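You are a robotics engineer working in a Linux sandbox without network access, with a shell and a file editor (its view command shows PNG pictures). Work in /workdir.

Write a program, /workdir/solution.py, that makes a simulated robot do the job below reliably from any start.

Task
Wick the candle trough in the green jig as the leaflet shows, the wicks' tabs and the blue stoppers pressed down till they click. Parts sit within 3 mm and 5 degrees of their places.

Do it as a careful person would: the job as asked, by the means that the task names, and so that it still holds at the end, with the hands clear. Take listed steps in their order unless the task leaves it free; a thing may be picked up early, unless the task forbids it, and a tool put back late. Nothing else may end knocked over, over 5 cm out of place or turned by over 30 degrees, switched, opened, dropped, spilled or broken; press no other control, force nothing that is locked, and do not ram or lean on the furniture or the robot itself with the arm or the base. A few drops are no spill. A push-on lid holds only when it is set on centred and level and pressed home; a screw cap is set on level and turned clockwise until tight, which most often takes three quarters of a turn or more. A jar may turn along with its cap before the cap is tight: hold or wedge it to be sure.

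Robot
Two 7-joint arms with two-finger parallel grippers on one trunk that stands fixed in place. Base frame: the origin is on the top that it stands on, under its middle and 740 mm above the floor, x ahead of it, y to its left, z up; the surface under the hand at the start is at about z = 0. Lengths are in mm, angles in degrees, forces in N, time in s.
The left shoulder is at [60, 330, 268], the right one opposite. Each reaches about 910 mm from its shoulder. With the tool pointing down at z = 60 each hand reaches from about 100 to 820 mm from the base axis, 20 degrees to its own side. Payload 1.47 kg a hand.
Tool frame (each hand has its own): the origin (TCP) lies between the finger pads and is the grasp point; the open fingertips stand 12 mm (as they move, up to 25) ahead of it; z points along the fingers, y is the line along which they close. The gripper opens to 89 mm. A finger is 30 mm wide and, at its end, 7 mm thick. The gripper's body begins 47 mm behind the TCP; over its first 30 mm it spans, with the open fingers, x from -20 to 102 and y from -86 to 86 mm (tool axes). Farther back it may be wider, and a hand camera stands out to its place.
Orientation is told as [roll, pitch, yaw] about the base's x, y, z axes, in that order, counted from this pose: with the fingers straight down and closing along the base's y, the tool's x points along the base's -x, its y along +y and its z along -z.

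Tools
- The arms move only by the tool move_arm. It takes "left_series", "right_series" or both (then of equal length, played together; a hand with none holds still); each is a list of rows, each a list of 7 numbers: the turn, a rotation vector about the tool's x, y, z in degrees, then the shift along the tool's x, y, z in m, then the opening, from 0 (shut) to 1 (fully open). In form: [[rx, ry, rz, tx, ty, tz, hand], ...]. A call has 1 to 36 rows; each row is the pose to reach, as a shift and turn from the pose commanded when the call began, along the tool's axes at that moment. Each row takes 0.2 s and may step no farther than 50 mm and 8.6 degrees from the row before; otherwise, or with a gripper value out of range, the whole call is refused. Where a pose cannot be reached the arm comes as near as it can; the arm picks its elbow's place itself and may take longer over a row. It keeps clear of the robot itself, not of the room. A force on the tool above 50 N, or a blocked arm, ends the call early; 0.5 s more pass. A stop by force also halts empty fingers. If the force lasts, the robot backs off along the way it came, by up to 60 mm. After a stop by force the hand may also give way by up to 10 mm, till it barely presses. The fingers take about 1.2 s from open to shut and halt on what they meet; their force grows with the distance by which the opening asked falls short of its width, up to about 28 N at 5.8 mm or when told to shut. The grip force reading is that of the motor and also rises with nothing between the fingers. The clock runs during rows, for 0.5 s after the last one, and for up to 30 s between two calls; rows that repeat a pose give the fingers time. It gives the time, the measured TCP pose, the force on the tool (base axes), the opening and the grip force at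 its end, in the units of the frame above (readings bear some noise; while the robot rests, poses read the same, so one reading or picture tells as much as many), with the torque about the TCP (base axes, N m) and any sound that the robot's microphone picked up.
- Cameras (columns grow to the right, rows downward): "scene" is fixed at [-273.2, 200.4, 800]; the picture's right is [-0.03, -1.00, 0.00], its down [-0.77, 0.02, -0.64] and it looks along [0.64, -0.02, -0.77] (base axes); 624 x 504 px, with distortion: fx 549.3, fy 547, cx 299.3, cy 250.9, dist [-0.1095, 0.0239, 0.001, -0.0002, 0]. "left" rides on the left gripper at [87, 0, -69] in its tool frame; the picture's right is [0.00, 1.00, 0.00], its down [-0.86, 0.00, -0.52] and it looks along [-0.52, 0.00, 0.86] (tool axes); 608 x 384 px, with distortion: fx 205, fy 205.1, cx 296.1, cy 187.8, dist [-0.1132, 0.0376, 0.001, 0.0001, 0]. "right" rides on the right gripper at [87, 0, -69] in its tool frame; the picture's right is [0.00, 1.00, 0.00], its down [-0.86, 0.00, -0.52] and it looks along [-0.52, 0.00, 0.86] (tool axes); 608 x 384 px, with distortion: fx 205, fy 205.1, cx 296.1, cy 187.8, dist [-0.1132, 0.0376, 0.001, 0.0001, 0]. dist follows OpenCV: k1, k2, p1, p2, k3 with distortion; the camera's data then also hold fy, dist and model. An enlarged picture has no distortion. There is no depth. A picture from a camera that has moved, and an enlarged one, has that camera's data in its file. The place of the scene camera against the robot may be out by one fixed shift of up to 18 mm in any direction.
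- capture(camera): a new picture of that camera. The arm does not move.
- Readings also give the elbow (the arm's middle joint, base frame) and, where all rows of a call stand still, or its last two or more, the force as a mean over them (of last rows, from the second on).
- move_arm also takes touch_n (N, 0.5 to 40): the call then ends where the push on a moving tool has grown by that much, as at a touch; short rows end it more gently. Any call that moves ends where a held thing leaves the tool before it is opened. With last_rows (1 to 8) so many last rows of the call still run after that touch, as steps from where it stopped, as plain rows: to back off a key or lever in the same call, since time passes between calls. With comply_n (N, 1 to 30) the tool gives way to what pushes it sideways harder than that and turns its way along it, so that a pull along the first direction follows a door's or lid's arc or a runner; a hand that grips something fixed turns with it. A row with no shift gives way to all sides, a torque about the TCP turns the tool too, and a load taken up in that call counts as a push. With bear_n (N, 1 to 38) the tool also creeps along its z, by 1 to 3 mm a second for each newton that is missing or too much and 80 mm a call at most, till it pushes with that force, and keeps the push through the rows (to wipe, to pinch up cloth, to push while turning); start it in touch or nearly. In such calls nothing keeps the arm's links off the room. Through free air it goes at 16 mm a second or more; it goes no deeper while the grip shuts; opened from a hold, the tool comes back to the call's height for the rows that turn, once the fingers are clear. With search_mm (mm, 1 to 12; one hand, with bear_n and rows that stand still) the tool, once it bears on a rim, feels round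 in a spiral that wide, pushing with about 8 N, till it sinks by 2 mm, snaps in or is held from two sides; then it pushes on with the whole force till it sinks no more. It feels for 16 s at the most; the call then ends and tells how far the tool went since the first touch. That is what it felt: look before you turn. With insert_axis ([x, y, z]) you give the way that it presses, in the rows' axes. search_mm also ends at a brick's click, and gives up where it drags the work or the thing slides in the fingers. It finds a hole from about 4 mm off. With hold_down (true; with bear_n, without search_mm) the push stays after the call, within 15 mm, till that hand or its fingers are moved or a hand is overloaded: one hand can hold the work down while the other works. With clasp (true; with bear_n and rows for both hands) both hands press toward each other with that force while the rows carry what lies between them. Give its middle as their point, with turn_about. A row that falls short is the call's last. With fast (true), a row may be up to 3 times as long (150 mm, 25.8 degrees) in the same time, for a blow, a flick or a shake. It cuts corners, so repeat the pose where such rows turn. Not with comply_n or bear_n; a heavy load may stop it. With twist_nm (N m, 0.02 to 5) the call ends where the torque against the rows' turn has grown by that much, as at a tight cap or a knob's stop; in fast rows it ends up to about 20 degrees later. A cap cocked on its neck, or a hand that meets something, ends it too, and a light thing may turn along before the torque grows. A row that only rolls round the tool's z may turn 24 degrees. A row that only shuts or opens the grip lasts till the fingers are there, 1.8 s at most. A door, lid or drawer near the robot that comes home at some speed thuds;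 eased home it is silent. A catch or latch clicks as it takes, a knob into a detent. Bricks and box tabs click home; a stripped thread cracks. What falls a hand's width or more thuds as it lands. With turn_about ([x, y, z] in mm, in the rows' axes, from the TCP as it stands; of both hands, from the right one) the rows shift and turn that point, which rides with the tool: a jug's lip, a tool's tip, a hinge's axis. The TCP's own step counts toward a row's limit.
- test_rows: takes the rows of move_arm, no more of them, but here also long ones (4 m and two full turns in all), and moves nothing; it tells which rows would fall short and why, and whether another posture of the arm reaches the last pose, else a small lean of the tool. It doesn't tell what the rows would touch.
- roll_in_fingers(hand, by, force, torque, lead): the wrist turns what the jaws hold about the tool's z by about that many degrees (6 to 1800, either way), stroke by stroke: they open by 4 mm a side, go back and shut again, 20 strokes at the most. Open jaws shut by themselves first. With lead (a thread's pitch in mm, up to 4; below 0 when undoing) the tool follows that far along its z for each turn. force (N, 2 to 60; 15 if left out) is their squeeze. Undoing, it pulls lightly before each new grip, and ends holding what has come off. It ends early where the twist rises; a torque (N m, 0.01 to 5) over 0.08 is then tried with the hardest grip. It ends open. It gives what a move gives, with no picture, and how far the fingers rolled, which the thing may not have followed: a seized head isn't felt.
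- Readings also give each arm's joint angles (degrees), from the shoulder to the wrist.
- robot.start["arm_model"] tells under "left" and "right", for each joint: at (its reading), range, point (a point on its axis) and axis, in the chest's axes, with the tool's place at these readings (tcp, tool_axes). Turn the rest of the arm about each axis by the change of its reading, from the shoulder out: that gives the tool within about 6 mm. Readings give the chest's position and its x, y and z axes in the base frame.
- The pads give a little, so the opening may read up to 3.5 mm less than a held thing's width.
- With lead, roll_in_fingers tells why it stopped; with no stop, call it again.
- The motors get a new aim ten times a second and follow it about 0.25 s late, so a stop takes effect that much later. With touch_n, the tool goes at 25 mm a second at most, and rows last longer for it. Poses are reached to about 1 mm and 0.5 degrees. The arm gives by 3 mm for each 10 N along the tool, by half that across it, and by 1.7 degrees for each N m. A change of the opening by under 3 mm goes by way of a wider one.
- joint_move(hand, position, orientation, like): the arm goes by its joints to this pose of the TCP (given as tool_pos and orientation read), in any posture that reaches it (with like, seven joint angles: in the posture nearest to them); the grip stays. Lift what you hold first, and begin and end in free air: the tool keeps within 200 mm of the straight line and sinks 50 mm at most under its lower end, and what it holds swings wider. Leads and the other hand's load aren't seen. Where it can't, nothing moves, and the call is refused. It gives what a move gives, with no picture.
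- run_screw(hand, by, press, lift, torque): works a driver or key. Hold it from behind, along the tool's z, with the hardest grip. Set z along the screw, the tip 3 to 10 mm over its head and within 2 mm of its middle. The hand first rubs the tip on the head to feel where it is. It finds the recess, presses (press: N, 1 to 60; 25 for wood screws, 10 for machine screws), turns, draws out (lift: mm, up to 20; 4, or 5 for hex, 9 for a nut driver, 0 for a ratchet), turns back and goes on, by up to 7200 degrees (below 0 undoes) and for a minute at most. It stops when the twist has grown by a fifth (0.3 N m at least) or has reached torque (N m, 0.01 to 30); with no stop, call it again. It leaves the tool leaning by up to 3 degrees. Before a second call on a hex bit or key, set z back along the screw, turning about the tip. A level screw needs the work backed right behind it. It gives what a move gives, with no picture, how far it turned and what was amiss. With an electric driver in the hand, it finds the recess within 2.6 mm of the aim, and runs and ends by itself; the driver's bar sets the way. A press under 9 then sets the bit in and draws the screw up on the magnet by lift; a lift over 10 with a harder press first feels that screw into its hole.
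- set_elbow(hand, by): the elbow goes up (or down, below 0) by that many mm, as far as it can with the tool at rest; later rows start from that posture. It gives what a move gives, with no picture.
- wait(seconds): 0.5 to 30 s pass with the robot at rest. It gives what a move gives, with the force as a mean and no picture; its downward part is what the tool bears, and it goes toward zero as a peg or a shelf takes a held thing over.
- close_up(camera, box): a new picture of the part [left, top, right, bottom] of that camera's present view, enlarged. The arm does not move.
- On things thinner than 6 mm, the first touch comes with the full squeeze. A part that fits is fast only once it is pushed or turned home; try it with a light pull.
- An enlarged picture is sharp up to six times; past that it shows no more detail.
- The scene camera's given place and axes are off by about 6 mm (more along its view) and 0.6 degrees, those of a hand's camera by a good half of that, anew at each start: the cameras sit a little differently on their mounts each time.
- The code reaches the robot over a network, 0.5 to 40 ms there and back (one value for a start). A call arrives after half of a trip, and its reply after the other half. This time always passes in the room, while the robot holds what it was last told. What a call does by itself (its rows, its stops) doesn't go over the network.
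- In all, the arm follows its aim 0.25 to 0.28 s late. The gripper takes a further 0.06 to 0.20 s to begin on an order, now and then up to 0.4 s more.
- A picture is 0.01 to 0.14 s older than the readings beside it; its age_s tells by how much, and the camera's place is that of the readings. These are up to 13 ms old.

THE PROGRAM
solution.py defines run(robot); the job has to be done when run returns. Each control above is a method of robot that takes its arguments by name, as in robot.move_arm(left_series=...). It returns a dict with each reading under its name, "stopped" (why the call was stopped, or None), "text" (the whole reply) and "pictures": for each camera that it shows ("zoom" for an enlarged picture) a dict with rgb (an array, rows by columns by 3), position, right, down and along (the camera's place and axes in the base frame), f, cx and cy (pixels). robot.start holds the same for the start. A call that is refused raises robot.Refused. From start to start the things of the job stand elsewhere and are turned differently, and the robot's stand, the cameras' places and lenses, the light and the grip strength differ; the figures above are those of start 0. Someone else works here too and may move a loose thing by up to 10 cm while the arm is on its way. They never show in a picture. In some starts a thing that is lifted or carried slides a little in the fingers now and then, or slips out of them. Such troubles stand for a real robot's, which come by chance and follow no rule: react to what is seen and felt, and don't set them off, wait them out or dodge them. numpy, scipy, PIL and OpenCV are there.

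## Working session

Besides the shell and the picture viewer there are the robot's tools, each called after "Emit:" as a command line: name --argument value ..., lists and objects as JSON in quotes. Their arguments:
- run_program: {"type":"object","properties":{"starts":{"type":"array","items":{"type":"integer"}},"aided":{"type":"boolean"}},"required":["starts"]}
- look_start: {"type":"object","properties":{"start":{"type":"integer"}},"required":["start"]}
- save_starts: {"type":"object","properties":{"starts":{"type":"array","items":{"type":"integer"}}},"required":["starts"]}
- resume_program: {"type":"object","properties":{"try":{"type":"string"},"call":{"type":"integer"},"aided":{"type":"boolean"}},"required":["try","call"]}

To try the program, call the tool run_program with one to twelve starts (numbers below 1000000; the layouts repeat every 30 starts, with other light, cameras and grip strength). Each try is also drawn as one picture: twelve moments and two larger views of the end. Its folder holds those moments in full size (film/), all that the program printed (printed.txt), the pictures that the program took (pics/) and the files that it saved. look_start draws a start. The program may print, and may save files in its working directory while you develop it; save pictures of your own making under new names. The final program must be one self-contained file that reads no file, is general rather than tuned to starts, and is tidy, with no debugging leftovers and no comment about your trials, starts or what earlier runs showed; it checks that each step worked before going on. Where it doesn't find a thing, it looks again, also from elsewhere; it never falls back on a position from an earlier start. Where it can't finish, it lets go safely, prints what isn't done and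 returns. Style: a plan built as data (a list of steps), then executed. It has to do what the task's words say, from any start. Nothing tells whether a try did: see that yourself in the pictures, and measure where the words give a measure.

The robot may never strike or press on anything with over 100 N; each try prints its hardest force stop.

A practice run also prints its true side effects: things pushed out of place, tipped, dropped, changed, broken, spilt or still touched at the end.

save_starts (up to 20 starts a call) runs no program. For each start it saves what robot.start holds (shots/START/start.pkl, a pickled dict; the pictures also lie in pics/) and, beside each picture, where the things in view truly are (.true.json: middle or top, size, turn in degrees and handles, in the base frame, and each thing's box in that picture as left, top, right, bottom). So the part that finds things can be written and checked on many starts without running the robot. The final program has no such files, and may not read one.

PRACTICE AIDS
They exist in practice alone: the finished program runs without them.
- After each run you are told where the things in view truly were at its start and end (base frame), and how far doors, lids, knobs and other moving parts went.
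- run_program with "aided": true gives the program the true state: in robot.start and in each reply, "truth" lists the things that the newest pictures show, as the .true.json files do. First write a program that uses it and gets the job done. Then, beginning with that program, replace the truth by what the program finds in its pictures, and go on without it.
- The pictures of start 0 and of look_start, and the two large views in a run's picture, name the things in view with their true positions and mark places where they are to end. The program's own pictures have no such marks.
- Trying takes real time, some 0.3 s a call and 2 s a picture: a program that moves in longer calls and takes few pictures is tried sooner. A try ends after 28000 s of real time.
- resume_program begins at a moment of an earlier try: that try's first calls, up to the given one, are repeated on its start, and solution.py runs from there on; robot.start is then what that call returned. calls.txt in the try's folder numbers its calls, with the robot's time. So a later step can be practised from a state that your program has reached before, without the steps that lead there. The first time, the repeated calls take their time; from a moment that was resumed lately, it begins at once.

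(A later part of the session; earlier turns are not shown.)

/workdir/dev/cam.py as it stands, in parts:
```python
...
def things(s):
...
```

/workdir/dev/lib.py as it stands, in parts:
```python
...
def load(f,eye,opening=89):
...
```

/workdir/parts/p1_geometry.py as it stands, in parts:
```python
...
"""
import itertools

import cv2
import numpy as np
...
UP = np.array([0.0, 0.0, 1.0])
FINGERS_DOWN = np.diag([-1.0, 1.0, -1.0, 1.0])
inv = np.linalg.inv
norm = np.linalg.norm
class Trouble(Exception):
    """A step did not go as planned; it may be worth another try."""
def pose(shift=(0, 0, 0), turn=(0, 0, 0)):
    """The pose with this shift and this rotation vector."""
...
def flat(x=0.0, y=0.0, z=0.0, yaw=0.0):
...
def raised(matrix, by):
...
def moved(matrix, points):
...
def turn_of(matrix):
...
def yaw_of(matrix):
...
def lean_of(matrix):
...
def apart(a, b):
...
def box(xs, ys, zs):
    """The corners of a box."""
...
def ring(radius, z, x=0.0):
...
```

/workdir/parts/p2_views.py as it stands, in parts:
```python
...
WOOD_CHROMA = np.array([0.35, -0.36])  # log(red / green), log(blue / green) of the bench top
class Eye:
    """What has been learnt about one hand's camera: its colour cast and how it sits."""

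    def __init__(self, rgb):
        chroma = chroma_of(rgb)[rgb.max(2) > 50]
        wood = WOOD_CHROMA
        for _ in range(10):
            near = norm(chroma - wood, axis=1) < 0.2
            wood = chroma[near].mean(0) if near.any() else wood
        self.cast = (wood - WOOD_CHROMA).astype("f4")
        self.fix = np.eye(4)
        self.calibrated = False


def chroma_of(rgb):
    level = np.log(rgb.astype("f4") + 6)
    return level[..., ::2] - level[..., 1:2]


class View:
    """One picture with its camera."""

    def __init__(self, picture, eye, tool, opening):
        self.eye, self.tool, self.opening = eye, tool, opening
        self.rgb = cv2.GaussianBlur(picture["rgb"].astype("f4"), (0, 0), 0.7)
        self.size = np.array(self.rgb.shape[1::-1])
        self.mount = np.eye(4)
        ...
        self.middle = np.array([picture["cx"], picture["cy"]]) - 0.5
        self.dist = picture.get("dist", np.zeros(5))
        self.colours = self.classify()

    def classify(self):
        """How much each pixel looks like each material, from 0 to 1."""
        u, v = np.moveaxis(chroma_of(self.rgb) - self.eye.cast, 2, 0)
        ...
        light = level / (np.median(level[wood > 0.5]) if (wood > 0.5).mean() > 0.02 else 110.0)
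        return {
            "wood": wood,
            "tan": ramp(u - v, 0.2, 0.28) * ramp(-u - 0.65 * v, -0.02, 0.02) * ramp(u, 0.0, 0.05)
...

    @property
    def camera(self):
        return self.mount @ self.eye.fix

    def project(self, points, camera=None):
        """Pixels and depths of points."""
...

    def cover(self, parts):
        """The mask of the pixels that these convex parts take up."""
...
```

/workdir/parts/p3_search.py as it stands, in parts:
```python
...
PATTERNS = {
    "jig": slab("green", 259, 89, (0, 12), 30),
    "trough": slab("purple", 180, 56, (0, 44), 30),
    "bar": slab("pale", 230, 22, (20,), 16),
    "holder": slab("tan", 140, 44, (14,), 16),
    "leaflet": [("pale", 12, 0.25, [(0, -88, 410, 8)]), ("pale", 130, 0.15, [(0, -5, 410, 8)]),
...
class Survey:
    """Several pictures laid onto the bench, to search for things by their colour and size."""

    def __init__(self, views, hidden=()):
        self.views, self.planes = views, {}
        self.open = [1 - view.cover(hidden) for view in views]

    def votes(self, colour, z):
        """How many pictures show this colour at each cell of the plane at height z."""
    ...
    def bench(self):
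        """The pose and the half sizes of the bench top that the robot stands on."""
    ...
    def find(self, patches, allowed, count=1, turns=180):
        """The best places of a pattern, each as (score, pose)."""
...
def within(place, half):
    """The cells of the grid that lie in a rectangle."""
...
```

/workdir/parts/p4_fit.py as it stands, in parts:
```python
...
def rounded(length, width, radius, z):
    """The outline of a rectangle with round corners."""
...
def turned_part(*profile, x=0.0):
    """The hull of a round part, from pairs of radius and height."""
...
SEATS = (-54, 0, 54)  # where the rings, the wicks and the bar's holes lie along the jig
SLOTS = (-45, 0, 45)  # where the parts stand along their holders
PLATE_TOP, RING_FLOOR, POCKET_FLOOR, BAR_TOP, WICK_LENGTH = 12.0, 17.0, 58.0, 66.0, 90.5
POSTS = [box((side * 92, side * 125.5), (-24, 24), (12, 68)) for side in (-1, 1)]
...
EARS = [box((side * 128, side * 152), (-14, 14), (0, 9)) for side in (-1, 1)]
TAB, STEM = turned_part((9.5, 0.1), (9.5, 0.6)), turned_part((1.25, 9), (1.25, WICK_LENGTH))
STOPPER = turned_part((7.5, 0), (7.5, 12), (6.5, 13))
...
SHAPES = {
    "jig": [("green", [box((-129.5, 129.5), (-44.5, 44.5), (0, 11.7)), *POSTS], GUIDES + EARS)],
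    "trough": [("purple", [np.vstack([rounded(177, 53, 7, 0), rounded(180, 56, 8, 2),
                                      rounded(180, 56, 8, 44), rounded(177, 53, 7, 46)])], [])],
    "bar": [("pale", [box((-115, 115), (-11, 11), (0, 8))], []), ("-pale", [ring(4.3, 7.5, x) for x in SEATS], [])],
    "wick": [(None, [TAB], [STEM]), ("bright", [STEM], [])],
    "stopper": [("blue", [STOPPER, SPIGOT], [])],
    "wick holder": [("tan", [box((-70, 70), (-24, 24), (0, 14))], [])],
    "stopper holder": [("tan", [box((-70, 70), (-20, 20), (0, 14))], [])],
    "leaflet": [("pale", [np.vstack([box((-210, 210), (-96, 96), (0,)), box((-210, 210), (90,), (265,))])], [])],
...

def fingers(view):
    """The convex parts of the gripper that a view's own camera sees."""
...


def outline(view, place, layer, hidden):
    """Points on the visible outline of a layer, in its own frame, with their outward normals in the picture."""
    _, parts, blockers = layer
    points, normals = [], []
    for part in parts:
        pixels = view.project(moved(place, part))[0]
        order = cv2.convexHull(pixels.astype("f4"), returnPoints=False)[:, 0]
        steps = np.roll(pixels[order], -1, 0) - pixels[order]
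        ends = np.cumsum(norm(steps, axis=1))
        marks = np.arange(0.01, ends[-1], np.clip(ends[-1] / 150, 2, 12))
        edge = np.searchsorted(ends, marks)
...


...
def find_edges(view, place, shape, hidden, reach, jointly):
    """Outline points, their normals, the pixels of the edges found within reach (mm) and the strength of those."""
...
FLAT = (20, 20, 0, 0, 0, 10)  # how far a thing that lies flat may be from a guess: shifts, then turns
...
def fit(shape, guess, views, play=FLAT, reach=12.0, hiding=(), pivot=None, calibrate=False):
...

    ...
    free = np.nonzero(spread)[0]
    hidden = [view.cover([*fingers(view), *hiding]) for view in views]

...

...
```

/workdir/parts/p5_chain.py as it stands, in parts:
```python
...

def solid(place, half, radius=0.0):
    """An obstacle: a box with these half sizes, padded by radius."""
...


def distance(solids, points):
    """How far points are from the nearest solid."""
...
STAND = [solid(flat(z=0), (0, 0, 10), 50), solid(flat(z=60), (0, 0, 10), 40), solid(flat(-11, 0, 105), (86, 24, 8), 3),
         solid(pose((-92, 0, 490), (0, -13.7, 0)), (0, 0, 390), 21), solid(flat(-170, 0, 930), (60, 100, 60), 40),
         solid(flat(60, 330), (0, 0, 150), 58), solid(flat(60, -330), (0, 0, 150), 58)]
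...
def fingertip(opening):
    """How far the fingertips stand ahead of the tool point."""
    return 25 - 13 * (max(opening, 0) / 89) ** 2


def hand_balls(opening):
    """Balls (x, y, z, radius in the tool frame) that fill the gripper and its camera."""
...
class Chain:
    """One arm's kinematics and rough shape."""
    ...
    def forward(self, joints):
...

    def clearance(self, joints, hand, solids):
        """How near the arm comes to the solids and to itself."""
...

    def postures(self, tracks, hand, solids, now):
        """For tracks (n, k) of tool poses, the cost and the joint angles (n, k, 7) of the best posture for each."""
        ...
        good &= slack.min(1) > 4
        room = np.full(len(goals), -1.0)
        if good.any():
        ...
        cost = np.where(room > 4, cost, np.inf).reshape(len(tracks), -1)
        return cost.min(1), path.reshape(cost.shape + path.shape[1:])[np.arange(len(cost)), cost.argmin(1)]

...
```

View /workdir/v/a.png

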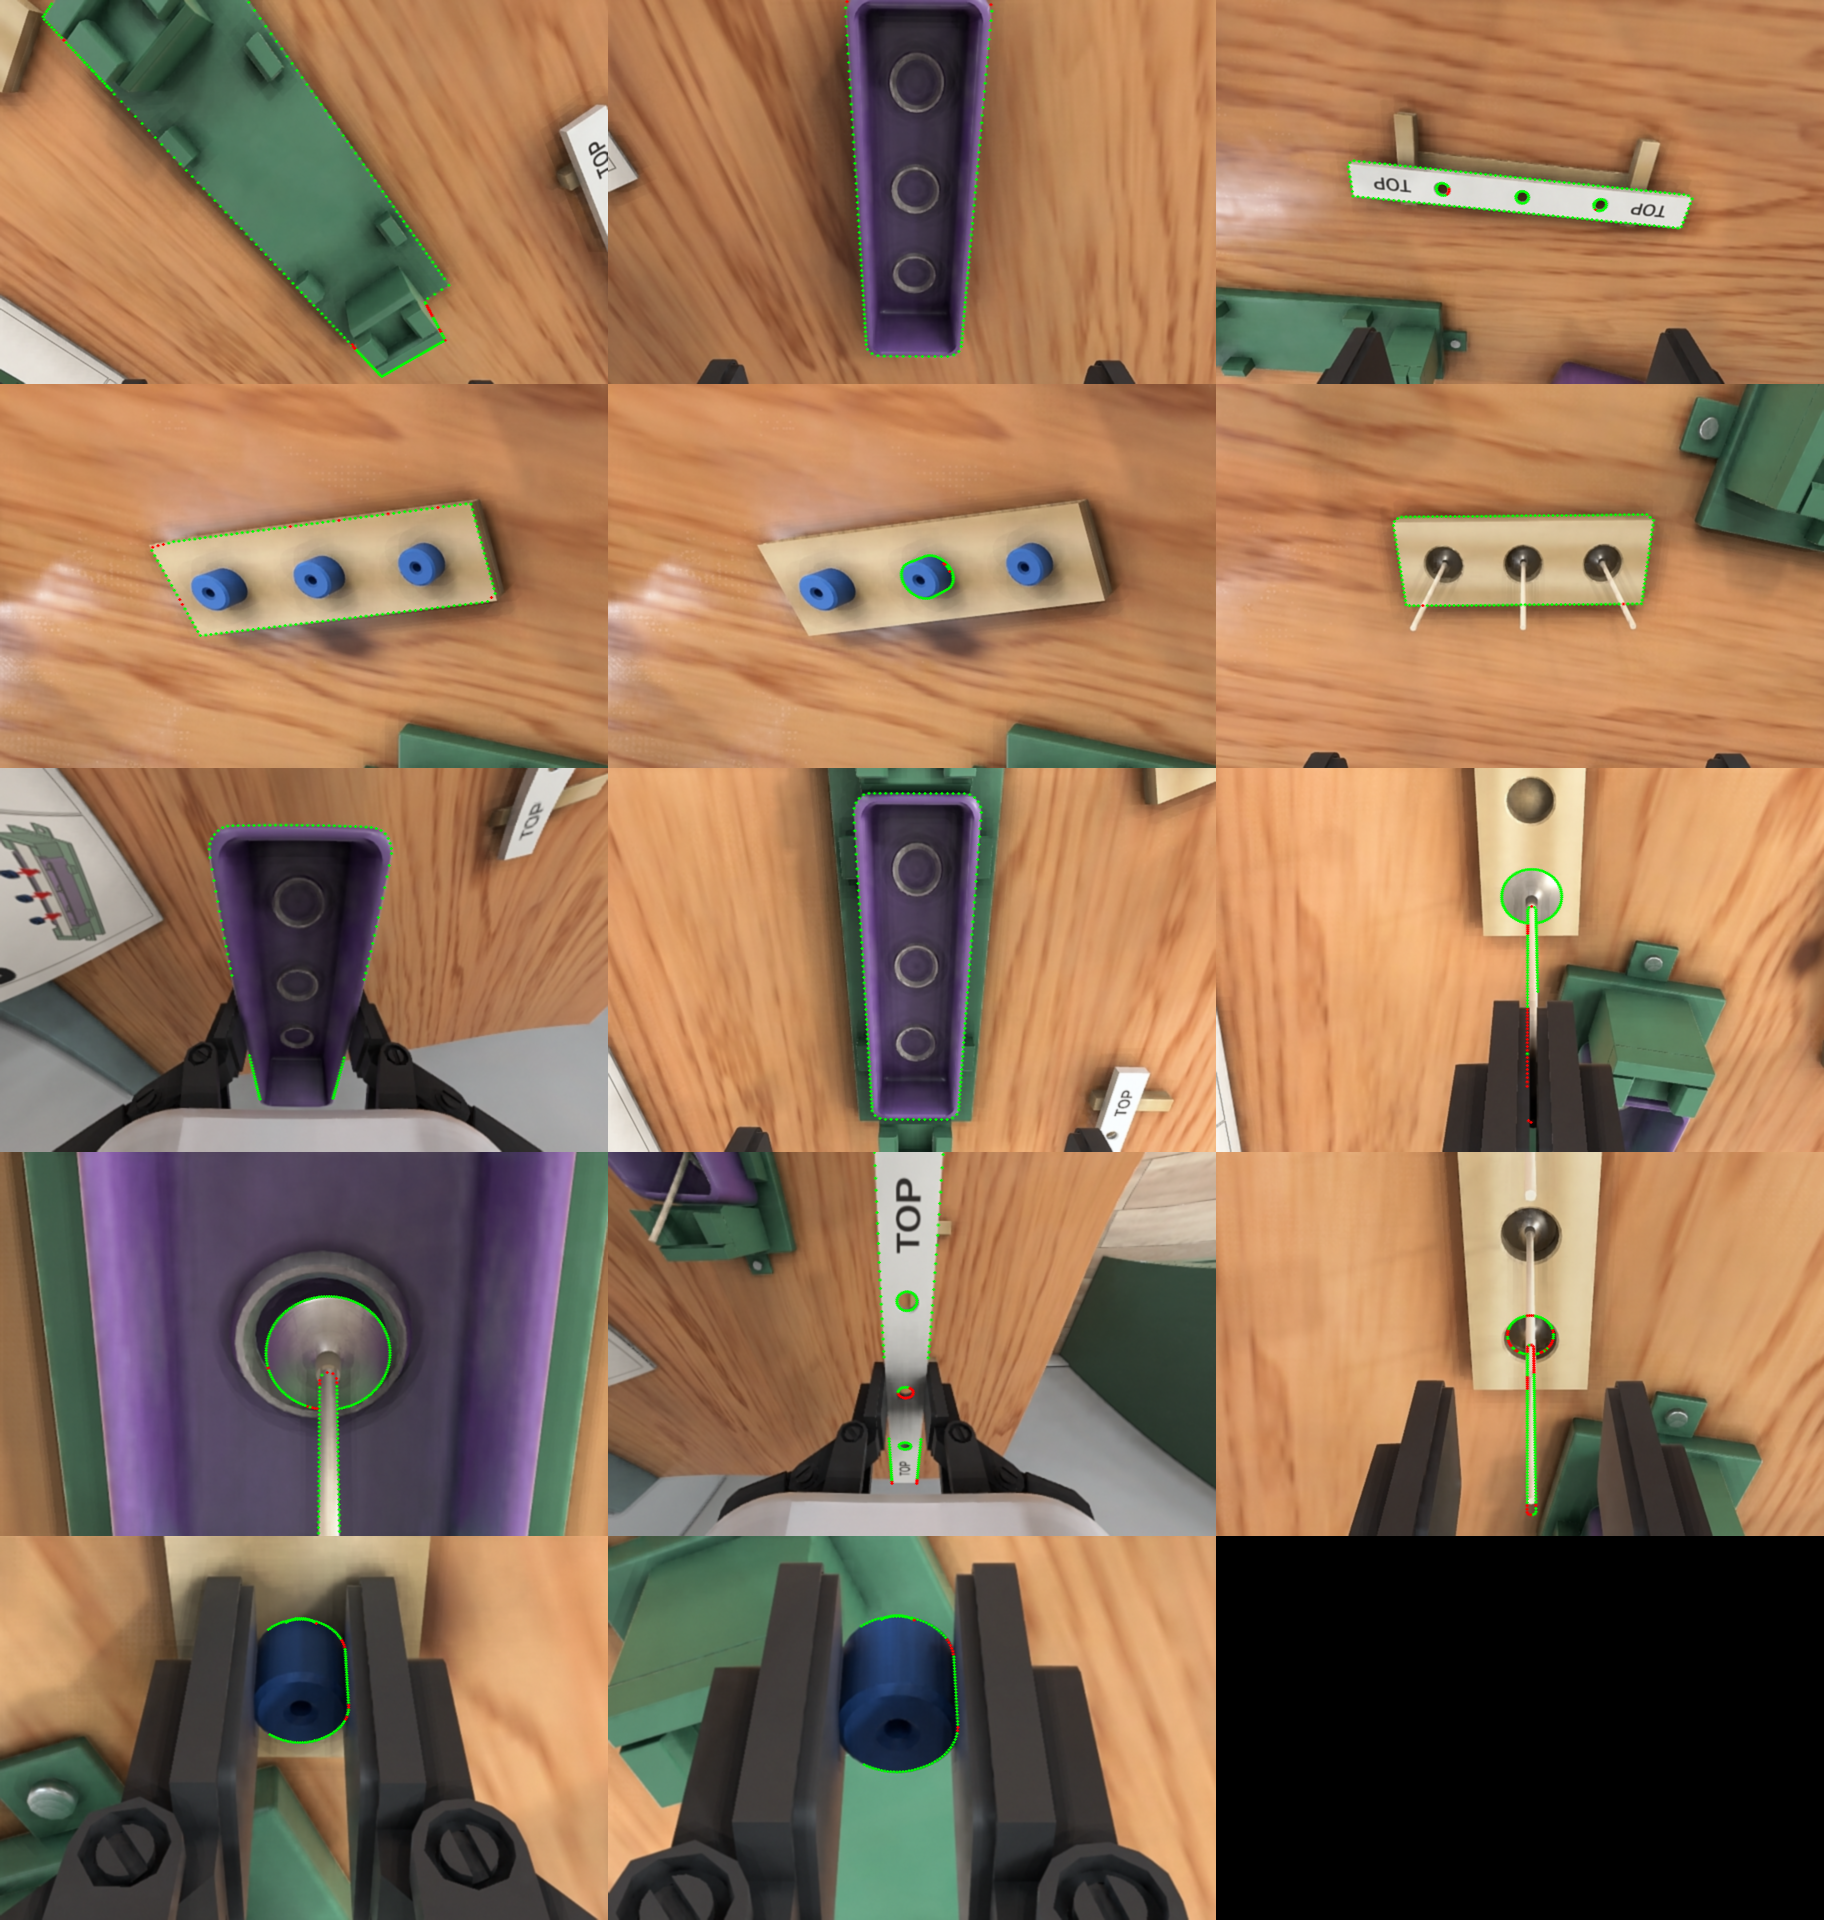

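```bash
cd /workdir && python - <<'E'
import re
s=open('parts/p4_fit.py').read()
s=s.replace('''    points, normals = [], []
    for part in parts:
''','''    points, normals = [], []
    spacing = np.clip(norm(np.ptp(view.project(moved(place, np.vstack(parts)))[0], axis=0)) / 70, 2, 7)
    for part in parts:
''').replace("np.clip(ends[-1] / 150, 2, 12))","spacing)")
s=s.replace("[box((-70, 70), (-24, 24), (0, 14))], [])]","[box((-70, 70), (-24, 24), (14,))], [])]").replace("[box((-70, 70), (-20, 20), (0, 14))], [])]","[box((-70, 70), (-20, 20), (14,))], [])]")
s=s.replace('''rounded(177, 53, 7, 0), rounded(180, 56, 8, 2),
                                      rounded(180, 56, 8, 44), rounded(177, 53, 7, 46)''','''rounded(178, 54, 7, 0), rounded(180, 56, 8, 1.5),
                                      rounded(180, 56, 8, 44.5), rounded(178, 54, 7, 46)''')
s=s.replace("turned_part((9.5, 0.1), (9.5, 0.6))","turned_part((9.4, 0.1), (9.4, 0.6))")
s=s.replace("[view.cover([*fingers(view), *hiding]) for view in views]","[np.maximum(view.hidden, view.cover(hiding)) for view in views]")
a=s.index('def fingers(view)'); b=s.index('def outline(')
s=s[:a]+s[b:]
open('parts/p4_fit.py','w').write(s)

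s=open('parts/p2_views.py').read()
s=s.replace('''    """One picture with its camera."""

    def __init__(self, picture, eye, tool, opening):
        self.eye, self.tool, self.opening = eye, tool, opening
''','''    """One picture with its camera; robot_parts are convex parts that may be in the way."""

    def __init__(self, picture, eye, robot_parts=()):
        self.eye, self.robot_parts = eye, robot_parts
''').replace('''    def project(self''','''    @property
    def hidden(self):
        return self.cover(self.robot_parts)

    def project(self''')
open('parts/p2_views.py','w').write(s)
s=open('parts/p3_search.py').read()
s=s.replace('''    def __init__(self, views, hidden=()):
        self.views, self.planes = views, {}
        self.open = [1 - view.cover(hidden) for view in views]
''','''    def __init__(self, views, hiding=()):
        self.views, self.planes = views, {}
        self.open = [1 - np.maximum(view.hidden, view.cover(hiding)) for view in views]
''')
open('parts/p3_search.py','w').write(s)

s=open('parts/p5_chain.py').read()
s=s.replace("    return 25 - 13 * (max(opening, 0) / 89) ** 2\n","    return np.sqrt(55 ** 2 - (opening / 2 - 8.7) ** 2) - 30\n")
s=s.replace('''def hand_balls(opening):''','''def finger_parts(opening):
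    """The convex parts of the gripper that its own camera sees, in the tool frame."""
    tip, gap = fingertip(opening), opening / 2
    parts = [box((-28, 28), (-52, 52), (-47, -75))]
    for side in (-1, 1):
        parts += [box((-15.5, 15.5), (side * gap, side * (gap + 7.5)), (tip + 0.5, tip - 40)),
                  box((-15.5, 15.5), (side * (gap + 5), side * (gap + 15)), (tip - 10, tip - 45)),
                  box((-19, 19), (side * (gap + 4), side * (60 + 0.6 * gap)), (tip - 33, -75))]
    return parts


def hand_balls(opening):''')
a=s.index('    def clearance(self'); b=s.index('    def postures(')
s=s[:a]+'''    def room(self, joints, hand, space):
        """How near the arm comes to large things and to itself (n), and each of its balls to small things (n, k)."""
        centres, radii = self.balls(joints, hand)
        link = np.r_[self.link, np.full(len(hand), 7)]
        large = distance(space.large, centres) - radii
        large[:, link == 1] = 1e3
        large[:, link > 2] = np.minimum(large, distance(STAND, centres) - radii)[:, link > 2]
        a, b = np.nonzero((link[:, None] >= link + 3) & (link[:, None] >= 5))
        own = norm(centres[:, a] - centres[:, b], axis=2) - radii[a] - radii[b]
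        return np.minimum(large.min(1), own.min(1)), distance(space.small, centres[:, link > 3]) - radii[link > 3]

    def clearance(self, joints, hand, space):
        large, small = self.room(joints, hand, space)
        return np.minimum(large, small.min(1))

'''+s[b:]
a=s.index('        room = np.full(len(goals), -1.0)'); b=s.index('        return cost.min(1)')
s=s[:a]+'''        cost = np.where(good, 0.0, np.inf)
        if good.any():
            large, small = self.room(path[good].reshape(-1, 7), hand, space)
            large, small = large.reshape(good.sum(), -1).min(1), small.reshape(good.sum(), path.shape[1], -1).min(1)
            cost[good] = np.where((large > 4) & (small.min(1) > 0), 0.04 * np.maximum(0, 40 - large) ** 2, np.inf)
            cost[good] += 0.2 * np.maximum(0, 10 - small).sum(1)
        cost += (np.maximum(0, 20 - slack).sum(1) + np.maximum(0, 20 - abs(path[:, :, 5])).max(1)
                 + abs(path[:, 0, [2, 4]]) @ (0.06, 0.04) + 0.04 * abs(path[:, 0] - now).sum(1))
        cost = cost.reshape(len(tracks), -1)
'''+s[b:]
s=s.replace("hand, solids","hand, space")
s=s.replace('''def solid(place''','''Space = namedtuple("Space", "large small")  # solids to keep well away from, and solids that the fingers work among


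def solid(place''')
open('parts/p5_chain.py','w').write(s)
s=open('parts/p1_geometry.py').read()
s=s.replace('import itertools\n','import itertools\nfrom collections import namedtuple\n')
open('parts/p1_geometry.py','w').write(s)
E
cat > parts/p6_hand.py <<'E'


# ---------------------------------------------------------------- one hand

FULL_OPENING = 89.0
BALL = np.vstack([ring(np.cos(a), np.sin(a))[::4] for a in np.radians([-70, -35, 0, 35, 70])])


class Slipped(Trouble):
    """The held thing has left the fingers."""


class Hand:
    """Moves one arm, keeps track of its commanded pose and takes its pictures."""

    def __init__(self, cell, side):
        self.cell, self.robot, self.side = cell, cell.robot, side
        self.chain = Chain(self.robot.start, side)
        self.note(self.robot.start)
        self.aim, self.opening, self.load, self.heard = self.tool, FULL_OPENING, None, ""
        picture = self.robot.start["pictures"][side]
        self.eye = Eye(picture["rgb"])
        self.lens = View(picture, self.eye)
        self.mount = inv(self.tool) @ self.lens.mount

    def note(self, reply):
        turn = Rotation.from_euler("xyz", reply[self.side + "_orientation"], degrees=True).as_rotvec(degrees=True)
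        self.tool = pose(reply[self.side + "_tool_pos"], turn) @ FINGERS_DOWN
        self.joints = np.array(reply[self.side + "_joint angles"], float)
        self.width = reply[self.side + "_gripper_width"]

    def call(self, control, **arguments):
        """Runs one of the robot's controls and says why it stopped, if it did."""
        reply = control(**arguments)
        for hand in self.cell.hands:
            hand.note(reply)
        self.heard += "".join(line for line in reply["text"].splitlines() if line.startswith("heard"))
        if self.load and ("left the tool" in (reply["stopped"] or "") or self.width < self.load.kind.width / 2 - 0.2):
            self.aim = self.tool
            self.load.place, self.load.state = self.tool @ self.load.in_hand, "lost"
            name, self.load = self.load.name, None
            raise Slipped(f"the {name} left the fingers")
        return reply["stopped"]

    def rows(self, goal, step):
        """Rows along the straight way to goal that ease into it."""
        change = inv(self.aim) @ goal
        length = max(norm(change[:3, 3]), 4 * norm(turn_of(change)), 1e-6)
        left, stride = [0.0], min(1.0, step)
        while left[-1] + stride < length:
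            left.append(left[-1] + stride)
            stride = min(2 * stride, step)
        whole = np.r_[turn_of(change), change[:3, 3] / 1000]
        return [[*(whole * (1 - rest / length)).tolist(), self.opening / FULL_OPENING] for rest in left[::-1]]

    def glide(self, goal, step=25.0, touch=None):
        """Goes straight to goal by up to step mm a row; true if a push of touch N ended that early."""
        start = self.aim
        step = max(step, max(apart(start, goal), 4 * norm(turn_of(inv(start) @ goal))) / 30)
        options = {"touch_n": touch} if touch else {}
        stopped = self.call(self.robot.move_arm, **{self.side + "_series": self.rows(goal, step)}, **options)
        if stopped and "as was asked" in stopped:
            way, change = goal[:3, 3] - start[:3, 3], inv(start) @ goal
            share = np.clip((self.tool - start)[:3, 3] @ way / max(way @ way, 1e-6), 0, 1)
            self.aim = start @ pose(share * change[:3, 3], share * turn_of(change))
            return True
        if stopped or apart(self.tool, goal) > (12 if touch else 6):
            self.aim = self.tool
            raise Trouble(f"the {self.side} hand did not get where it was sent ({stopped or 'out of reach'})")
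        self.aim = goal
        return False

    def can_glide(self, *goals):
        """Whether the arm, as it stands, can go straight through these poses."""
        changes = [inv(self.aim) @ goal for goal in goals]
        rows = [[*turn_of(c).tolist(), *(c[:3, 3] / 1000).tolist(), self.opening / FULL_OPENING] for c in changes]
        return "fall short" not in " ".join(self.robot.test_rows(**{self.side + "_series": rows}))

    def grip(self, opening):
        self.opening = opening
        self.call(self.robot.move_arm, **{self.side + "_series": [[0, 0, 0, 0, 0, 0, opening / FULL_OPENING]]})

    def balls(self):
        """The balls of the hand and of what it holds."""
        balls = hand_balls(self.width)
        if self.load:
            own = np.array(self.load.kind.balls, float)
            balls = np.vstack([balls, np.column_stack([moved(self.load.in_hand, own[:, :3]), own[:, 3]])])
        return balls

    def travel(self, joints):
        """Goes to a posture along a free way, in short hops so that the robot keeps to that way."""
        route = self.chain.route(self.joints, joints, self.balls(), self.cell.space(self))
        for start, end in zip(route, route[1:]):
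            hops = 1 + int(max(abs(end - start)[:6].max() / 40, abs(end - start)[6] / 120))
            for posture in np.linspace(start, end, hops + 1)[1:]:
                goal = self.chain.forward(posture)[0]
                angles = Rotation.from_matrix((goal @ FINGERS_DOWN)[:3, :3]).as_euler("xyz", degrees=True)
                try:
                    stopped = self.call(self.robot.joint_move, hand=self.side, position=goal[:3, 3].tolist(),
                                        orientation=angles.tolist(), like=posture.tolist())
                except self.robot.Refused as refusal:
                    raise Trouble(f"the {self.side} arm's move was refused: {refusal}") from None
                self.aim = self.tool if stopped else goal
                if stopped:
                    raise Trouble(f"the {self.side} arm was stopped: {stopped}")

    def reach(self, tracks, extra=0.0, balls=None, usable=None):
        """Goes to the start of the best of some tracks and returns its index."""
        balls = hand_balls(self.opening) if balls is None else balls
        cost, joints = self.chain.postures(np.array(tracks), balls, self.cell.space(self), self.joints)
        cost, reason = cost + extra, f"the {self.side} hand can't get there"
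        for index in np.argsort(cost)[:5]:
            if np.isinf(cost[index]):
                break
            try:
                self.travel(joints[index, 0])
            except Slipped:
                raise
            except Trouble as trouble:
                reason = str(trouble)
                continue
            if len(tracks[index]) == 1 or self.can_glide(*tracks[index][1:]):
                return index
        raise Trouble(reason)

    def look(self, points=None):
        """A picture from where the hand is: enlarged round some points, or the whole view."""
        self.call(self.robot.wait, seconds=0.5)
        low, high = np.zeros(2), self.lens.size
        if points is not None:
            pixels = self.lens.project(points, self.tool @ self.mount @ self.eye.fix)[0]
            size = np.clip(np.ptp(pixels, axis=0) + 12, self.lens.size / 6, self.lens.size)
            low = np.clip((pixels.min(0) + pixels.max(0) - size) / 2, 0, self.lens.size - size)
            high = low + size
        if ((high - low) / self.lens.size).max() > 0.6:
            picture = self.robot.capture(camera=self.side)["pictures"][self.side]
        else:
            box_ = [int(value) for value in (*low, *high)]
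            picture = self.robot.close_up(camera=self.side, box=box_)["pictures"]["zoom"]
        return View(picture, self.eye, self.robot_parts())

    def robot_parts(self):
        """The convex parts of the robot that may show in this hand's picture."""
        parts = [moved(self.tool, part) for part in finger_parts(self.width)]
        parts += [moved(inv(to_local), (box(*zip(-half, half))[:, None] + radius * BALL).reshape(-1, 3))
                  for to_local, half, radius in STAND]
        for hand in self.cell.hands:
            centres, radii = hand.chain.balls(hand.joints, hand_balls(hand.width))
            count = 13 if hand is self else len(radii)
            parts += [centre + radius * BALL for centre, radius in zip(centres[0, :count], radii)]
        return parts
E
cat > parts/p7_cell.py <<'E'


# ---------------------------------------------------------------- the things and where they are

# width: between the fingers; opening: to take it; release: to let it go; floor: height of the fingertips over its foot;
# turns: in how many steps it may be turned; balls: x, y, z, radius that fill it.
Kind = namedtuple("Kind", "width opening release floor turns balls")
KINDS = {
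    "trough": Kind(56, 84, 70, 22, 2, [(x, 0, 23, 34) for x in (-66, -33, 0, 33, 66)]),
    "wick": Kind(2.5, 24, 16, 66, 12, [(0, 0, 4, 10), (0, 0, 25, 4), (0, 0, 45, 4)]),
    "bar": Kind(22, 46, 29, -2, 2, [(x, 0, 4, 12) for x in np.linspace(-105, 105, 13)]),
    "stopper": Kind(15, 34, 24, 2, 12, [(0, 0, 4, 10)]),
}


class Thing:
    """state is "loose", "held", "lost" or "seated"."""

    def __init__(self, name, place, holder=None):
        self.name, self.place, self.holder, self.state = name, place, holder, "loose"
        self.kind, self.shape, self.in_hand = KINDS.get(name), SHAPES[name], None

    def bodies(self):
        return bodies(self.name, self.place)

    def solids(self):
        parts = self.shape[0][1] + self.shape[0][2]
        return [solid(self.place @ pose((part.min(0) + part.max(0)) / 2), np.ptp(part, axis=0) / 2) for part in parts]

    def surroundings(self, margin):
        """The corners of a box round it."""
        points = np.vstack(self.shape[0][1] + self.shape[0][2])
        return moved(self.place, box(*zip(points.min(0) - (margin, margin, 0), points.max(0) + (margin, margin, 0))))


class Cell:
    """The robot's hands and what is known of the bench."""

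    def __init__(self, robot):
        self.robot, self.things, self.walls, self.active = robot, [], [], None
        self.hands = [Hand(self, side) for side in ("left", "right")]

    def all(self, name, *states):
        return [thing for thing in self.things if thing.name == name and (not states or thing.state in states)]

    def one(self, name):
        return self.all(name)[0]

    def space(self, hand, alone=False):
        """The obstacles for a hand; the other arm is among them unless alone."""
        face = self.one("leaflet").place @ pose((0, -96, 0), (55, 0, 0))
        large = [*self.walls, solid(face @ flat(0, 162, -75), (215, 162, 75), 8)]
        if not alone:
            other = self.hands[hand is self.hands[0]]
            centres, radii = other.chain.balls(other.joints, hand_balls(other.width))
            large += [solid(pose(centre), (0, 0, 0), radius + 5) for centre, radius in zip(centres[0], radii)
                      if radius > 15]
        small = [solid(flat(z=-500), (3000, 3000, 500))]
        small += [part for thing in self.things if thing.state in ("loose", "seated") and thing.name != "leaflet"
                  for part in thing.solids()]
        return Space(large, small)

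    def hiding(self, *names):
        """The parts of those things that may hide another."""
        return [part for name in names for thing in self.all(name, "loose", "seated") for part in thing.bodies()]

    def survey(self):
        """Raises both hands, tips their cameras towards the robot and finds everything roughly."""
        views = []
        for change in (flat(z=-60), flat(z=-246) @ pose(turn=(0, 45, 0)) @ flat(z=246)):
            shares = np.linspace(0, 1, 9)[1:]
            pivot = flat(z=-246) if norm(turn_of(change)) else np.eye(4)
            swing = inv(pivot) @ change @ pivot
            steps = [pivot @ pose(k * swing[:3, 3], k * turn_of(swing)) @ inv(pivot) for k in shares]
            rows = [[*turn_of(step).tolist(), *(step[:3, 3] / 1000).tolist(), 1.0] for step in steps]
            self.hands[0].call(self.robot.move_arm, left_series=rows, right_series=rows)
            views += [hand.look() for hand in self.hands]
        for hand in self.hands:
            hand.aim = hand.tool
            hand.eye.tune(np.vstack([view.rgb for view in views if view.eye is hand.eye]))
        for view in views:
            view.classify()
        self.map_bench(Survey(views))
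        survey = Survey(views, self.hiding("leaflet"))
        for name in ("jig", "trough", "bar"):
            place = survey.find(PATTERNS[name], self.bench_top(20))[0][1]
            self.things.append(Thing(name, raised(place, 12 if name == "bar" else 0)))
        places = [place for _, place in survey.find(PATTERNS["holder"], self.bench_top(20), 2)]
        blue = survey.votes("blue", 22)
        places.sort(key=lambda place: blue[within(place, (65, 20))].sum())
        for name, height, place in zip(("wick", "stopper"), (6, 14), places):
            holder = Thing(name + " holder", place)
            self.things += [holder] + [Thing(name, place @ flat(x, 0, height), holder) for x in SLOTS]

    def map_bench(self, survey):
        """Finds the bench top, the walls that stand at its sides, and the leaflet."""
        self.bench, self.half = survey.bench()
        grey, seen = survey.votes("grey", 0), survey.votes(None, 0)
        for turn, (ahead, across) in zip((0, 90, 180, 270), (self.half, self.half[::-1]) * 2):
            edge = self.bench @ flat(yaw=turn) @ flat(ahead)
            strip = within(edge @ flat(110), (80, across))
            if grey[strip].sum() >= 0.5 * seen[strip].sum():
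                self.walls.append(solid(edge @ flat(500), (500, 3000, 3000)))
        place = survey.find(PATTERNS["leaflet"], self.bench_top(70), turns=360)[0][1]
        self.things.append(Thing("leaflet", place))

    def bench_top(self, margin):
        return within(self.bench, self.half - margin)

    def in_sight(self, hand, tools, point):
        """Whether the hand's camera, at these tool poses, would see a point past the mast and the leaflet."""
        cameras = (np.array(tools) @ hand.mount)[:, None, :3, 3]
        rays = point + np.linspace(0.05, 1, 20)[:, None] * (cameras - point)
        return distance(STAND + self.space(hand, True).large, rays).min(1) > 6

    def use(self, hand):
        """Makes a hand the working one: the other steps aside, and its camera is calibrated on the jig."""
        if self.active is not hand:
            self.park(self.hands[hand is self.hands[0]])
            self.active = hand
        if not hand.eye.calibrated:
            self.calibrate(hand)

    def park(self, hand):
        """Draws an arm up and away from the work."""
        chain, balls = hand.chain, hand.balls()
        postures = np.array([[turn, lean, 0, bend, 0, 90, hand.joints[6]] for turn in range(-150, 151, 15)
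                             for lean, bend in ((-25, 110), (-10, 80), (-30, 70), (-15, 45))], float)
        work = np.array([thing.place[:3, 3] + z * UP for thing in self.things if thing.kind for z in (200, 450)]
                        + [self.one("jig").place[:3, 3] + z * UP for z in (200, 450)])
        away = norm(chain.balls(postures, balls)[0][:, 13:, None] - work, axis=3).min((1, 2))
        free = chain.clearance(postures, balls, self.space(hand))
        score = np.minimum(away, 420) + 4 * np.minimum(free, 50) - 0.15 * abs(postures - hand.joints).sum(1)
        for index in np.argsort(-score)[:6]:
            try:
                if free[index] > 15:
                    return hand.travel(postures[index])
            except Trouble:
                continue

    def lookouts(self, hand, point, away, yaws, tilts=(0, 20)):
        """Tool poses from which the hand's camera sees a point from that far away, clear of the fingers."""
        seen = hand.mount[:3, 3] + away * np.array([-0.26, 0, 0.966])
        tools = [flat(*point, yaw) @ pose(turn=(0, tilt, 0)) @ FINGERS_DOWN @ pose(-seen)
                 for yaw in yaws for tilt in tilts]
        return [[tool] for tool, free in zip(tools, self.in_sight(hand, tools, point)) if free]

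    def visit(self, hand, point, away, yaws, tilts=(0, 20)):
        """Brings the camera to the best lookout; false if there is none."""
        tracks = self.lookouts(hand, point, away, yaws, tilts)
        try:
            return bool(tracks) and hand.reach(tracks) >= 0
        except Slipped:
            raise
        except Trouble:
            return False

    def calibrate(self, hand):
        """Views the jig from all round, which tells both where it is and how the camera sits."""
        jig, views = self.one("jig"), []
        hand.grip(FULL_OPENING)
        yaws = np.arange(0, 360, 60) + yaw_of(jig.place)
        tracks = np.array([self.lookouts(hand, jig.place[:3, 3] + 300 * UP, 0, [yaw], (0,)) or [[hand.tool]]
                           for yaw in yaws])[:, 0]
        rolls = hand.chain.postures(tracks, hand.balls(), Space([], []), hand.joints)[1][:, 0, 6]
        order = np.argsort(rolls * (1 if hand.joints[6] < 0 else -1))
        for count, yaw in enumerate(yaws[order]):
            tilts = (15, 25) if count % 2 else (0, -10)
            point, near = jig.place[:3, 3] + 20 * UP, yaw + np.array([0, -20, 20])
            if self.visit(hand, point, 260, near, tilts) or self.visit(hand, point, 330, near, (0, 20, 40)):
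                views.append(hand.look(jig.surroundings(10)))
        hiding = self.hiding("trough", "bar", "leaflet")
        place, match = fit(jig.shape, jig.place, views, reach=16, hiding=hiding, calibrate=True) if views else (0, 0)
        if len(views) < 3 or match < 0.5:
            hand.eye.fix = np.eye(4)
            raise Trouble(f"the {hand.side} camera can't make out the jig")
        jig.place, hand.eye.calibrated = place, True
E
python - <<'E'
s=open('/workdir/parts/p2_views.py').read()
a=s.index('    def __init__(self, rgb):'); b=s.index('def chroma_of')
s=s[:a]+'''    def __init__(self):
        self.cast, self.fix, self.calibrated = np.zeros(2, "f4"), np.eye(4), False

    def tune(self, rgb):
        """Takes the colour cast from the bench top in a picture."""
        chroma, wood = chroma_of(rgb)[rgb.max(2) > 50], WOOD_CHROMA
        for _ in range(10):
            near = norm(chroma - wood, axis=1) < 0.2
            wood = chroma[near].mean(0) if near.any() else wood
        self.cast = (wood - WOOD_CHROMA).astype("f4")


'''+s[b:]
s=s.replace("        self.colours = self.classify()","        self.classify()").replace('        return {\n            "wood"','        self.colours = {\n            None: np.ones_like(u),\n            "wood"').replace('"""How much each pixel looks like each material, from 0 to 1."""','"""Notes how much each pixel looks like each material, from 0 to 1."""')
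open('/workdir/parts/p2_views.py','w').write(s)
s=open('/workdir/parts/p6_hand.py').read()
s=s.replace('Eye(picture["rgb"])','Eye()')
open('/workdir/parts/p6_hand.py','w').write(s)
E
cat > parts/p8_skills.py <<'E'


# ---------------------------------------------------------------- taking and setting

TILTS = (0, -15, 15, -30, 30)
LIFT = 115.0  # a part is taken from this far above and lifted as far
CLEAR = 128.0  # the height of a part's foot at which it passes over the wicks
IN_HAND = (5, 0.7, 5, 0.5, 6, 0.5)  # how a part may slide between the flat pads, about the tool's axes


def grasp(kind, yaw, tilt):
    """The tool's pose on a part, in the part's frame; a tilted finger takes it nearer to its lower corner."""
    side = 1 if tilt >= 0 else -1
    corner = flat(side * 15 * (1 - min(abs(tilt), 45) / 45) ** 1.5, 0, kind.floor)
    return flat(yaw=yaw) @ corner @ pose(turn=(0, tilt, 0)) @ FINGERS_DOWN @ flat(side * 15, 0, -fingertip(kind.width))


def spins(kind):
    return np.linspace(0, 360, kind.turns, endpoint=False)


def track(tool, height):
    return [raised(tool, height), raised(tool, height / 2), tool]


def set_tracks(thing, seat, in_hand):
    """The tool's tracks down to each of the ways in which a part can sit in its seat."""
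    return [track(seat @ flat(yaw=yaw) @ inv(in_hand), CLEAR - seat[2, 3]) for yaw in spins(thing.kind)]


def pick_tracks(cell, hand, thing, tilt):
    """The tool's tracks down to a part, and an added cost for those from which the camera would not see it."""
    tracks = [track(thing.place @ grasp(thing.kind, yaw, tilt), LIFT) for yaw in spins(thing.kind)]
    return tracks, np.where(cell.in_sight(hand, [poses[0] for poses in tracks], thing.place[:3, 3] + 8 * UP), 0, 60)


def choose(cell, thing, seat, barred):
    """The hand and the tilt that suit both taking a part and seating it."""
    kind, best = thing.kind, (np.inf, None, None)
    for tilt, hand in itertools.product(TILTS, cell.hands):
        cost = 1.2 * abs(tilt) + 12 * (hand is not cell.active) + 12 * (not hand.eye.calibrated)
        cost += barred.get((hand.side, tilt), 0)
        if cost < best[0]:
            space, (tracks, extra) = cell.space(hand, alone=True), pick_tracks(cell, hand, thing, tilt)
            cost += (hand.chain.postures(np.array(tracks), hand_balls(kind.opening), space, None)[0] + extra).min()
        if cost < best[0]:
            tracks = set_tracks(thing, seat, inv(grasp(kind, 0, tilt)))
            cost += hand.chain.postures(np.array(tracks), hand_balls(kind.release), space, None)[0].min()
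        if cost < best[0]:
            best = cost, hand, tilt
    if best[1] is None:
        raise Trouble(f"no hand can take the {thing.name} and seat it")
    return best[1:]


def measure(cell, hand, thing, reach):
    """Looks at a loose part from where the hand is and updates its place; false if it is not there."""
    holder = thing.holder
    view = hand.look(np.vstack([each.surroundings(reach) for each in (thing, holder) if each]))
    if holder:
        place, match = fit(holder.shape, holder.place, [view], reach=reach, hiding=cell.hiding(thing.name))
        if match < 0.5:
            return False
        for each in cell.things:
            if each.holder is holder and each.state == "loose":
                each.place = place @ inv(holder.place) @ each.place
        holder.place, reach = place, 2.5
    place, match = fit(thing.shape, thing.place, [view], (1, 1, 0, 0, 0, 0) if holder else FLAT, reach)
    if match > 0.45 and not (holder and thing.name == "wick"):
        thing.place = place
    return match > 0.45


def pick(cell, hand, thing, tilt):
    """Takes a loose part and lifts it."""
    kind = thing.kind
    hand.grip(kind.opening)
    tracks, extra = pick_tracks(cell, hand, thing, tilt)
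    hold = inv(thing.place) @ tracks[hand.reach(tracks, extra)][-1]
    if not measure(cell, hand, thing, 16):
        raise Trouble(f"the {thing.name} is not where it was")
    hand.glide(raised(thing.place @ hold, LIFT if apart(raised(thing.place @ hold, LIFT), hand.aim) > 8 else 60))
    if hand.glide(thing.place @ hold, touch=5):
        raise Trouble(f"the fingers met something on the way to the {thing.name}")
    thing.in_hand = inv(hand.tool) @ thing.place
    thing.in_hand[1, 3] = 0
    hand.grip(0)
    if abs(hand.width - kind.width + 0.5) > 1.2 + kind.width / 10:
        raise Trouble(f"the fingers did not close on the {thing.name}")
    hand.load, thing.state = thing, "held"
    hand.glide(raised(hand.aim, LIFT))
    check_hold(hand)


def check_hold(hand):
    """Looks how the part lies in the fingers now."""
    thing = hand.load
    thing.place = hand.tool @ thing.in_hand
    view = hand.look(thing.surroundings(6))
    place, match = fit(thing.shape, thing.place, [view], IN_HAND, 8, pivot=hand.tool)
    if match > 0.45:
        thing.in_hand = inv(hand.tool) @ place


def seat_part(cell, hand, step, seat):
    """Carries the held part over its seat, lowers it and presses it home."""
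    thing = hand.load
    tracks = set_tracks(thing, seat, thing.in_hand)
    seat = seat @ flat(yaw=spins(thing.kind)[hand.reach(tracks, balls=hand_balls(thing.kind.release))])
    check_hold(hand)
    hand.heard = ""
    for height in step.gates:
        if hand.glide(raised(seat, height + 3 - seat[2, 3]) @ inv(thing.in_hand), touch=4):
            raise Trouble("met something")
        check_hold(hand)
        hand.glide(raised(seat, height + 2 - seat[2, 3]) @ inv(thing.in_hand))
        if hand.glide(raised(seat, max(height - 6 - seat[2, 3], 2)) @ inv(thing.in_hand), 1, touch=4):
            print("touch at gate")
    hand.glide(raised(seat, -8) @ inv(thing.in_hand), 1, touch=step.force)
    print("gap", (hand.tool @ thing.in_hand)[2, 3] - seat[2, 3], hand.heard)
    check_hold(hand)
    hand.load, thing.place, thing.state = None, seat, "seated"
    hand.grip(thing.kind.release)
    hand.glide(raised(hand.aim, CLEAR - seat[2, 3]))


def inspect(cell, hand):
    jig, views = cell.one("jig"), []
    for turn in (45, 135):
        if cell.visit(hand, jig.place[:3, 3] + 60 * UP, 230, yaw_of(jig.place) + turn + np.array([0, 180, 20, 200, -20, 160])):
            views.append(hand.look(moved(jig.place, box((-120, 120), (-30, 30), (12, 110)))))
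    trough = cell.one("trough")
    trough.place, match = fit(trough.shape, trough.place, views, reach=4, hiding=[moved(jig.place, p) for p in POSTS] + cell.hiding("bar"))
    print("trough in jig", (inv(jig.place) @ trough.place)[:3, 3])
    for bar in cell.all("bar", "seated"):
        place, match = fit(bar.shape, bar.place, views, (3, 3, 3, 1, 1, 1), 4)
        print("bar in jig", (inv(jig.place) @ place)[:3, 3])
    for wick in cell.all("wick", "seated"):
        place, match = fit(wick.shape[1:], wick.place, views, (0, 0, 1, 3, 3, 0), 4, hiding=[moved(jig.place, box((-90, 90), (-28, 28), (12, 66)))] * 0)
        print("tip in jig", moved(inv(jig.place) @ place, (0, 0, WICK_LENGTH)))
    for thing in cell.all("stopper", "seated"):
        place, match = fit(thing.shape[:1], thing.place, views, (3, 3, 3, 0, 0, 0), 4)
        print("stopper in jig", (inv(jig.place) @ place)[:3, 3])


Step = namedtuple("Step", "part base x z gates force")
PLAN = [
    Step("trough", "jig", 0, PLATE_TOP, (68, 22), 8),
    *(Step("wick", "trough", x, RING_FLOOR - PLATE_TOP, (21,), 12) for x in SEATS),
    Step("bar", "jig", 0, POCKET_FLOOR, (108, 68), 8),
    *(Step("stopper", "jig", x, BAR_TOP, (113, 71), 20) for x in SEATS),
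]


def run(robot):
    cell = Cell(robot)
    cell.survey()
    for step in PLAN:
        thing = cell.all(step.part, "loose")[0]
        hand, tilt = choose(cell, thing, cell.one(step.base).place @ flat(step.x, 0, step.z), {})
        print("STEP", step.part, hand.side, tilt)
        cell.use(hand)
        pick(cell, hand, thing, tilt)
        seat_part(cell, hand, step, cell.one(step.base).place @ flat(step.x, 0, step.z))
        if step.x >= 0 and step is not PLAN[2] and step is not PLAN[6]:
            inspect(cell, hand)
E
python - <<'E'
s=open('/workdir/parts/p5_chain.py').read()
s=s.replace("+ abs(path[:, 0, [2, 4]]) @ (0.06, 0.04) + 0.04 * abs(path[:, 0] - now).sum(1))\n","+ abs(path[:, 0, [2, 4]]) @ (0.06, 0.04))\n        if now is not None:\n            cost += 0.04 * abs(path[:, 0] - now).sum(1)\n")
open('/workdir/parts/p5_chain.py','w').write(s)
E
cat > dev/debug.py <<'E'


# ======== development wrapper (not part of the solution)
import time as _time, pickle as _pickle, traceback as _tb, builtins as _b
np.set_printoptions(suppress=True, precision=2, linewidth=200)
_log = open('log.txt', 'w'); _T0 = _time.time(); _N = [0, 0]; _TRUTH = [[]]
def _say(*a):
    _b.print('%4.0f' % (_time.time() - _T0), *a, file=_log, flush=True)
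def print(*a):
    _b.print(*a); _say('##', *a)
def _show(T): return '%s y%.1f l%.1f' % (T[:3, 3], yaw_of(T), lean_of(T))
def _draw(view, shape, place, hiding=()):
    im = np.ascontiguousarray(np.clip(view.rgb, 0, 255).astype('u1')[:, :, ::-1])
    pts, nrm, found, st = find_edges(view, place, shape, np.maximum(view.hidden, view.cover(hiding)), 0.6, False)
    if len(pts):
        px = view.project(moved(place, pts))[0]; e = abs(((px - found) * nrm).sum(1))
        for a, s, x in zip(px, st, e): cv2.circle(im, tuple((a * 16).astype(int).tolist()), 10, (0, 255, 0) if s > .2 and x < 1.5 else (0, 0, 255), -1, 16, 4)
    return im
_fit = fit
def fit(shape, guess, views, play=FLAT, reach=12.0, hiding=(), pivot=None, calibrate=False):
    place, match = _fit(shape, guess, views, play, reach, hiding, pivot, calibrate)
    name = ([k for k, v in SHAPES.items() if v is shape or v[0] is shape[0] or v[-1] is shape[0]] or ['other'])[0]
    _N[1] += 1
    _pickle.dump(dict(name=name, shape=shape, guess=guess, views=[v.number for v in views], play=play, reach=reach, hiding=hiding, pivot=pivot, place=place, fix=[v.eye.fix for v in views]), open('f%03d.pkl' % _N[1], 'wb'))
    for k, v in enumerate(views[:6]): cv2.imwrite('f%03d_%d.jpg' % (_N[1], k), _draw(v, shape, place, hiding), [1, 88])
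    ref = inv(pivot @ FINGERS_DOWN) if pivot is not None and pivot[2, 2] < 0 else np.eye(4)
    _say('  fit%03d' % _N[1], name, 'q%.2f' % match, _show(ref @ place), 'd', (ref @ place - ref @ guess)[:3, 3], ('CAL %s %s' % (views[0].eye.fix[:3, 3], turn_of(views[0].eye.fix)) if calibrate else ''))
    return place, match
_vinit = View.__init__
def _view_init(self, picture, eye, robot_parts=()):
    _vinit(self, picture, eye, robot_parts)
    _N[0] += 1; self.number = _N[0]
    _pickle.dump((dict(picture, rgb=cv2.imencode('.png', picture['rgb'])[1]), eye.cast, eye.fix, [np.asarray(p, 'f4') for p in robot_parts[:14]]), open('v%03d.pkl' % _N[0], 'wb'))
View.__init__ = _view_init
class _Spy:
    def __init__(s, robot): s._r = robot; s.start = robot.start; s.Refused = robot.Refused; s.n = 0
    def __getattr__(s, name):
        def call(**kw):
            s.n += 1
            try: r = getattr(s._r, name)(**kw)
            except s.Refused as e:
                _say(s.n, name, 'REFUSED', e); raise
            if 'truth' in r: _TRUTH[0] = r['truth']
            if name in ('move_arm', 'joint_move'):
                h = kw.get('hand') or ('left' if 'left_series' in kw else 'right')
                extra = [l for l in r['text'].split('\n') if not l.startswith(('left_', 'right_', 'chest', 'time_s', 'left joints', 'right joints', 'stopped'))]
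                _say(s.n, name[:5], h[0], 't%.0f' % r['time_s'], r[h + '_tool_pos'], np.round(r[h + '_orientation']).astype(int), 'F', r[h + '_force'], 'w', r[h + '_gripper_width'],
                     ('q %s dq %.0f' % (np.round(r[h + '_joint angles']).astype(int), abs(np.array(kw['like']) - r[h + '_joint angles']).max()) if 'like' in kw else 'n%d' % len(kw[h + '_series'])),
                     'touch %s' % kw['touch_n'] if 'touch_n' in kw else '', 'STOP ' + r['stopped'][:40] if r['stopped'] else '', ' '.join(extra)[:150])
            elif name == 'test_rows' and 'fall short' in ' '.join(r): _say(s.n, name, r['text'][:300])
            return r
        return call
_run = run
def run(robot):
    try: _run(_Spy(robot))
    except Exception:
        print(_tb.format_exc()[-900:])
    print('real time %.0f' % (_time.time() - _T0))
E
cat > build.sh <<'E'
#!/bin/bash
cd /workdir
if [ "$1" = final ]; then cat parts/p*.py > solution.py; else cat parts/p*.py dev/debug.py $1 > solution.py; fi
python -c "import ast;ast.parse(open('/workdir/solution.py').read())"; wc -l solution.py
E
chmod +x build.sh; ./build.sh
```

```text
1160 solution.py
```

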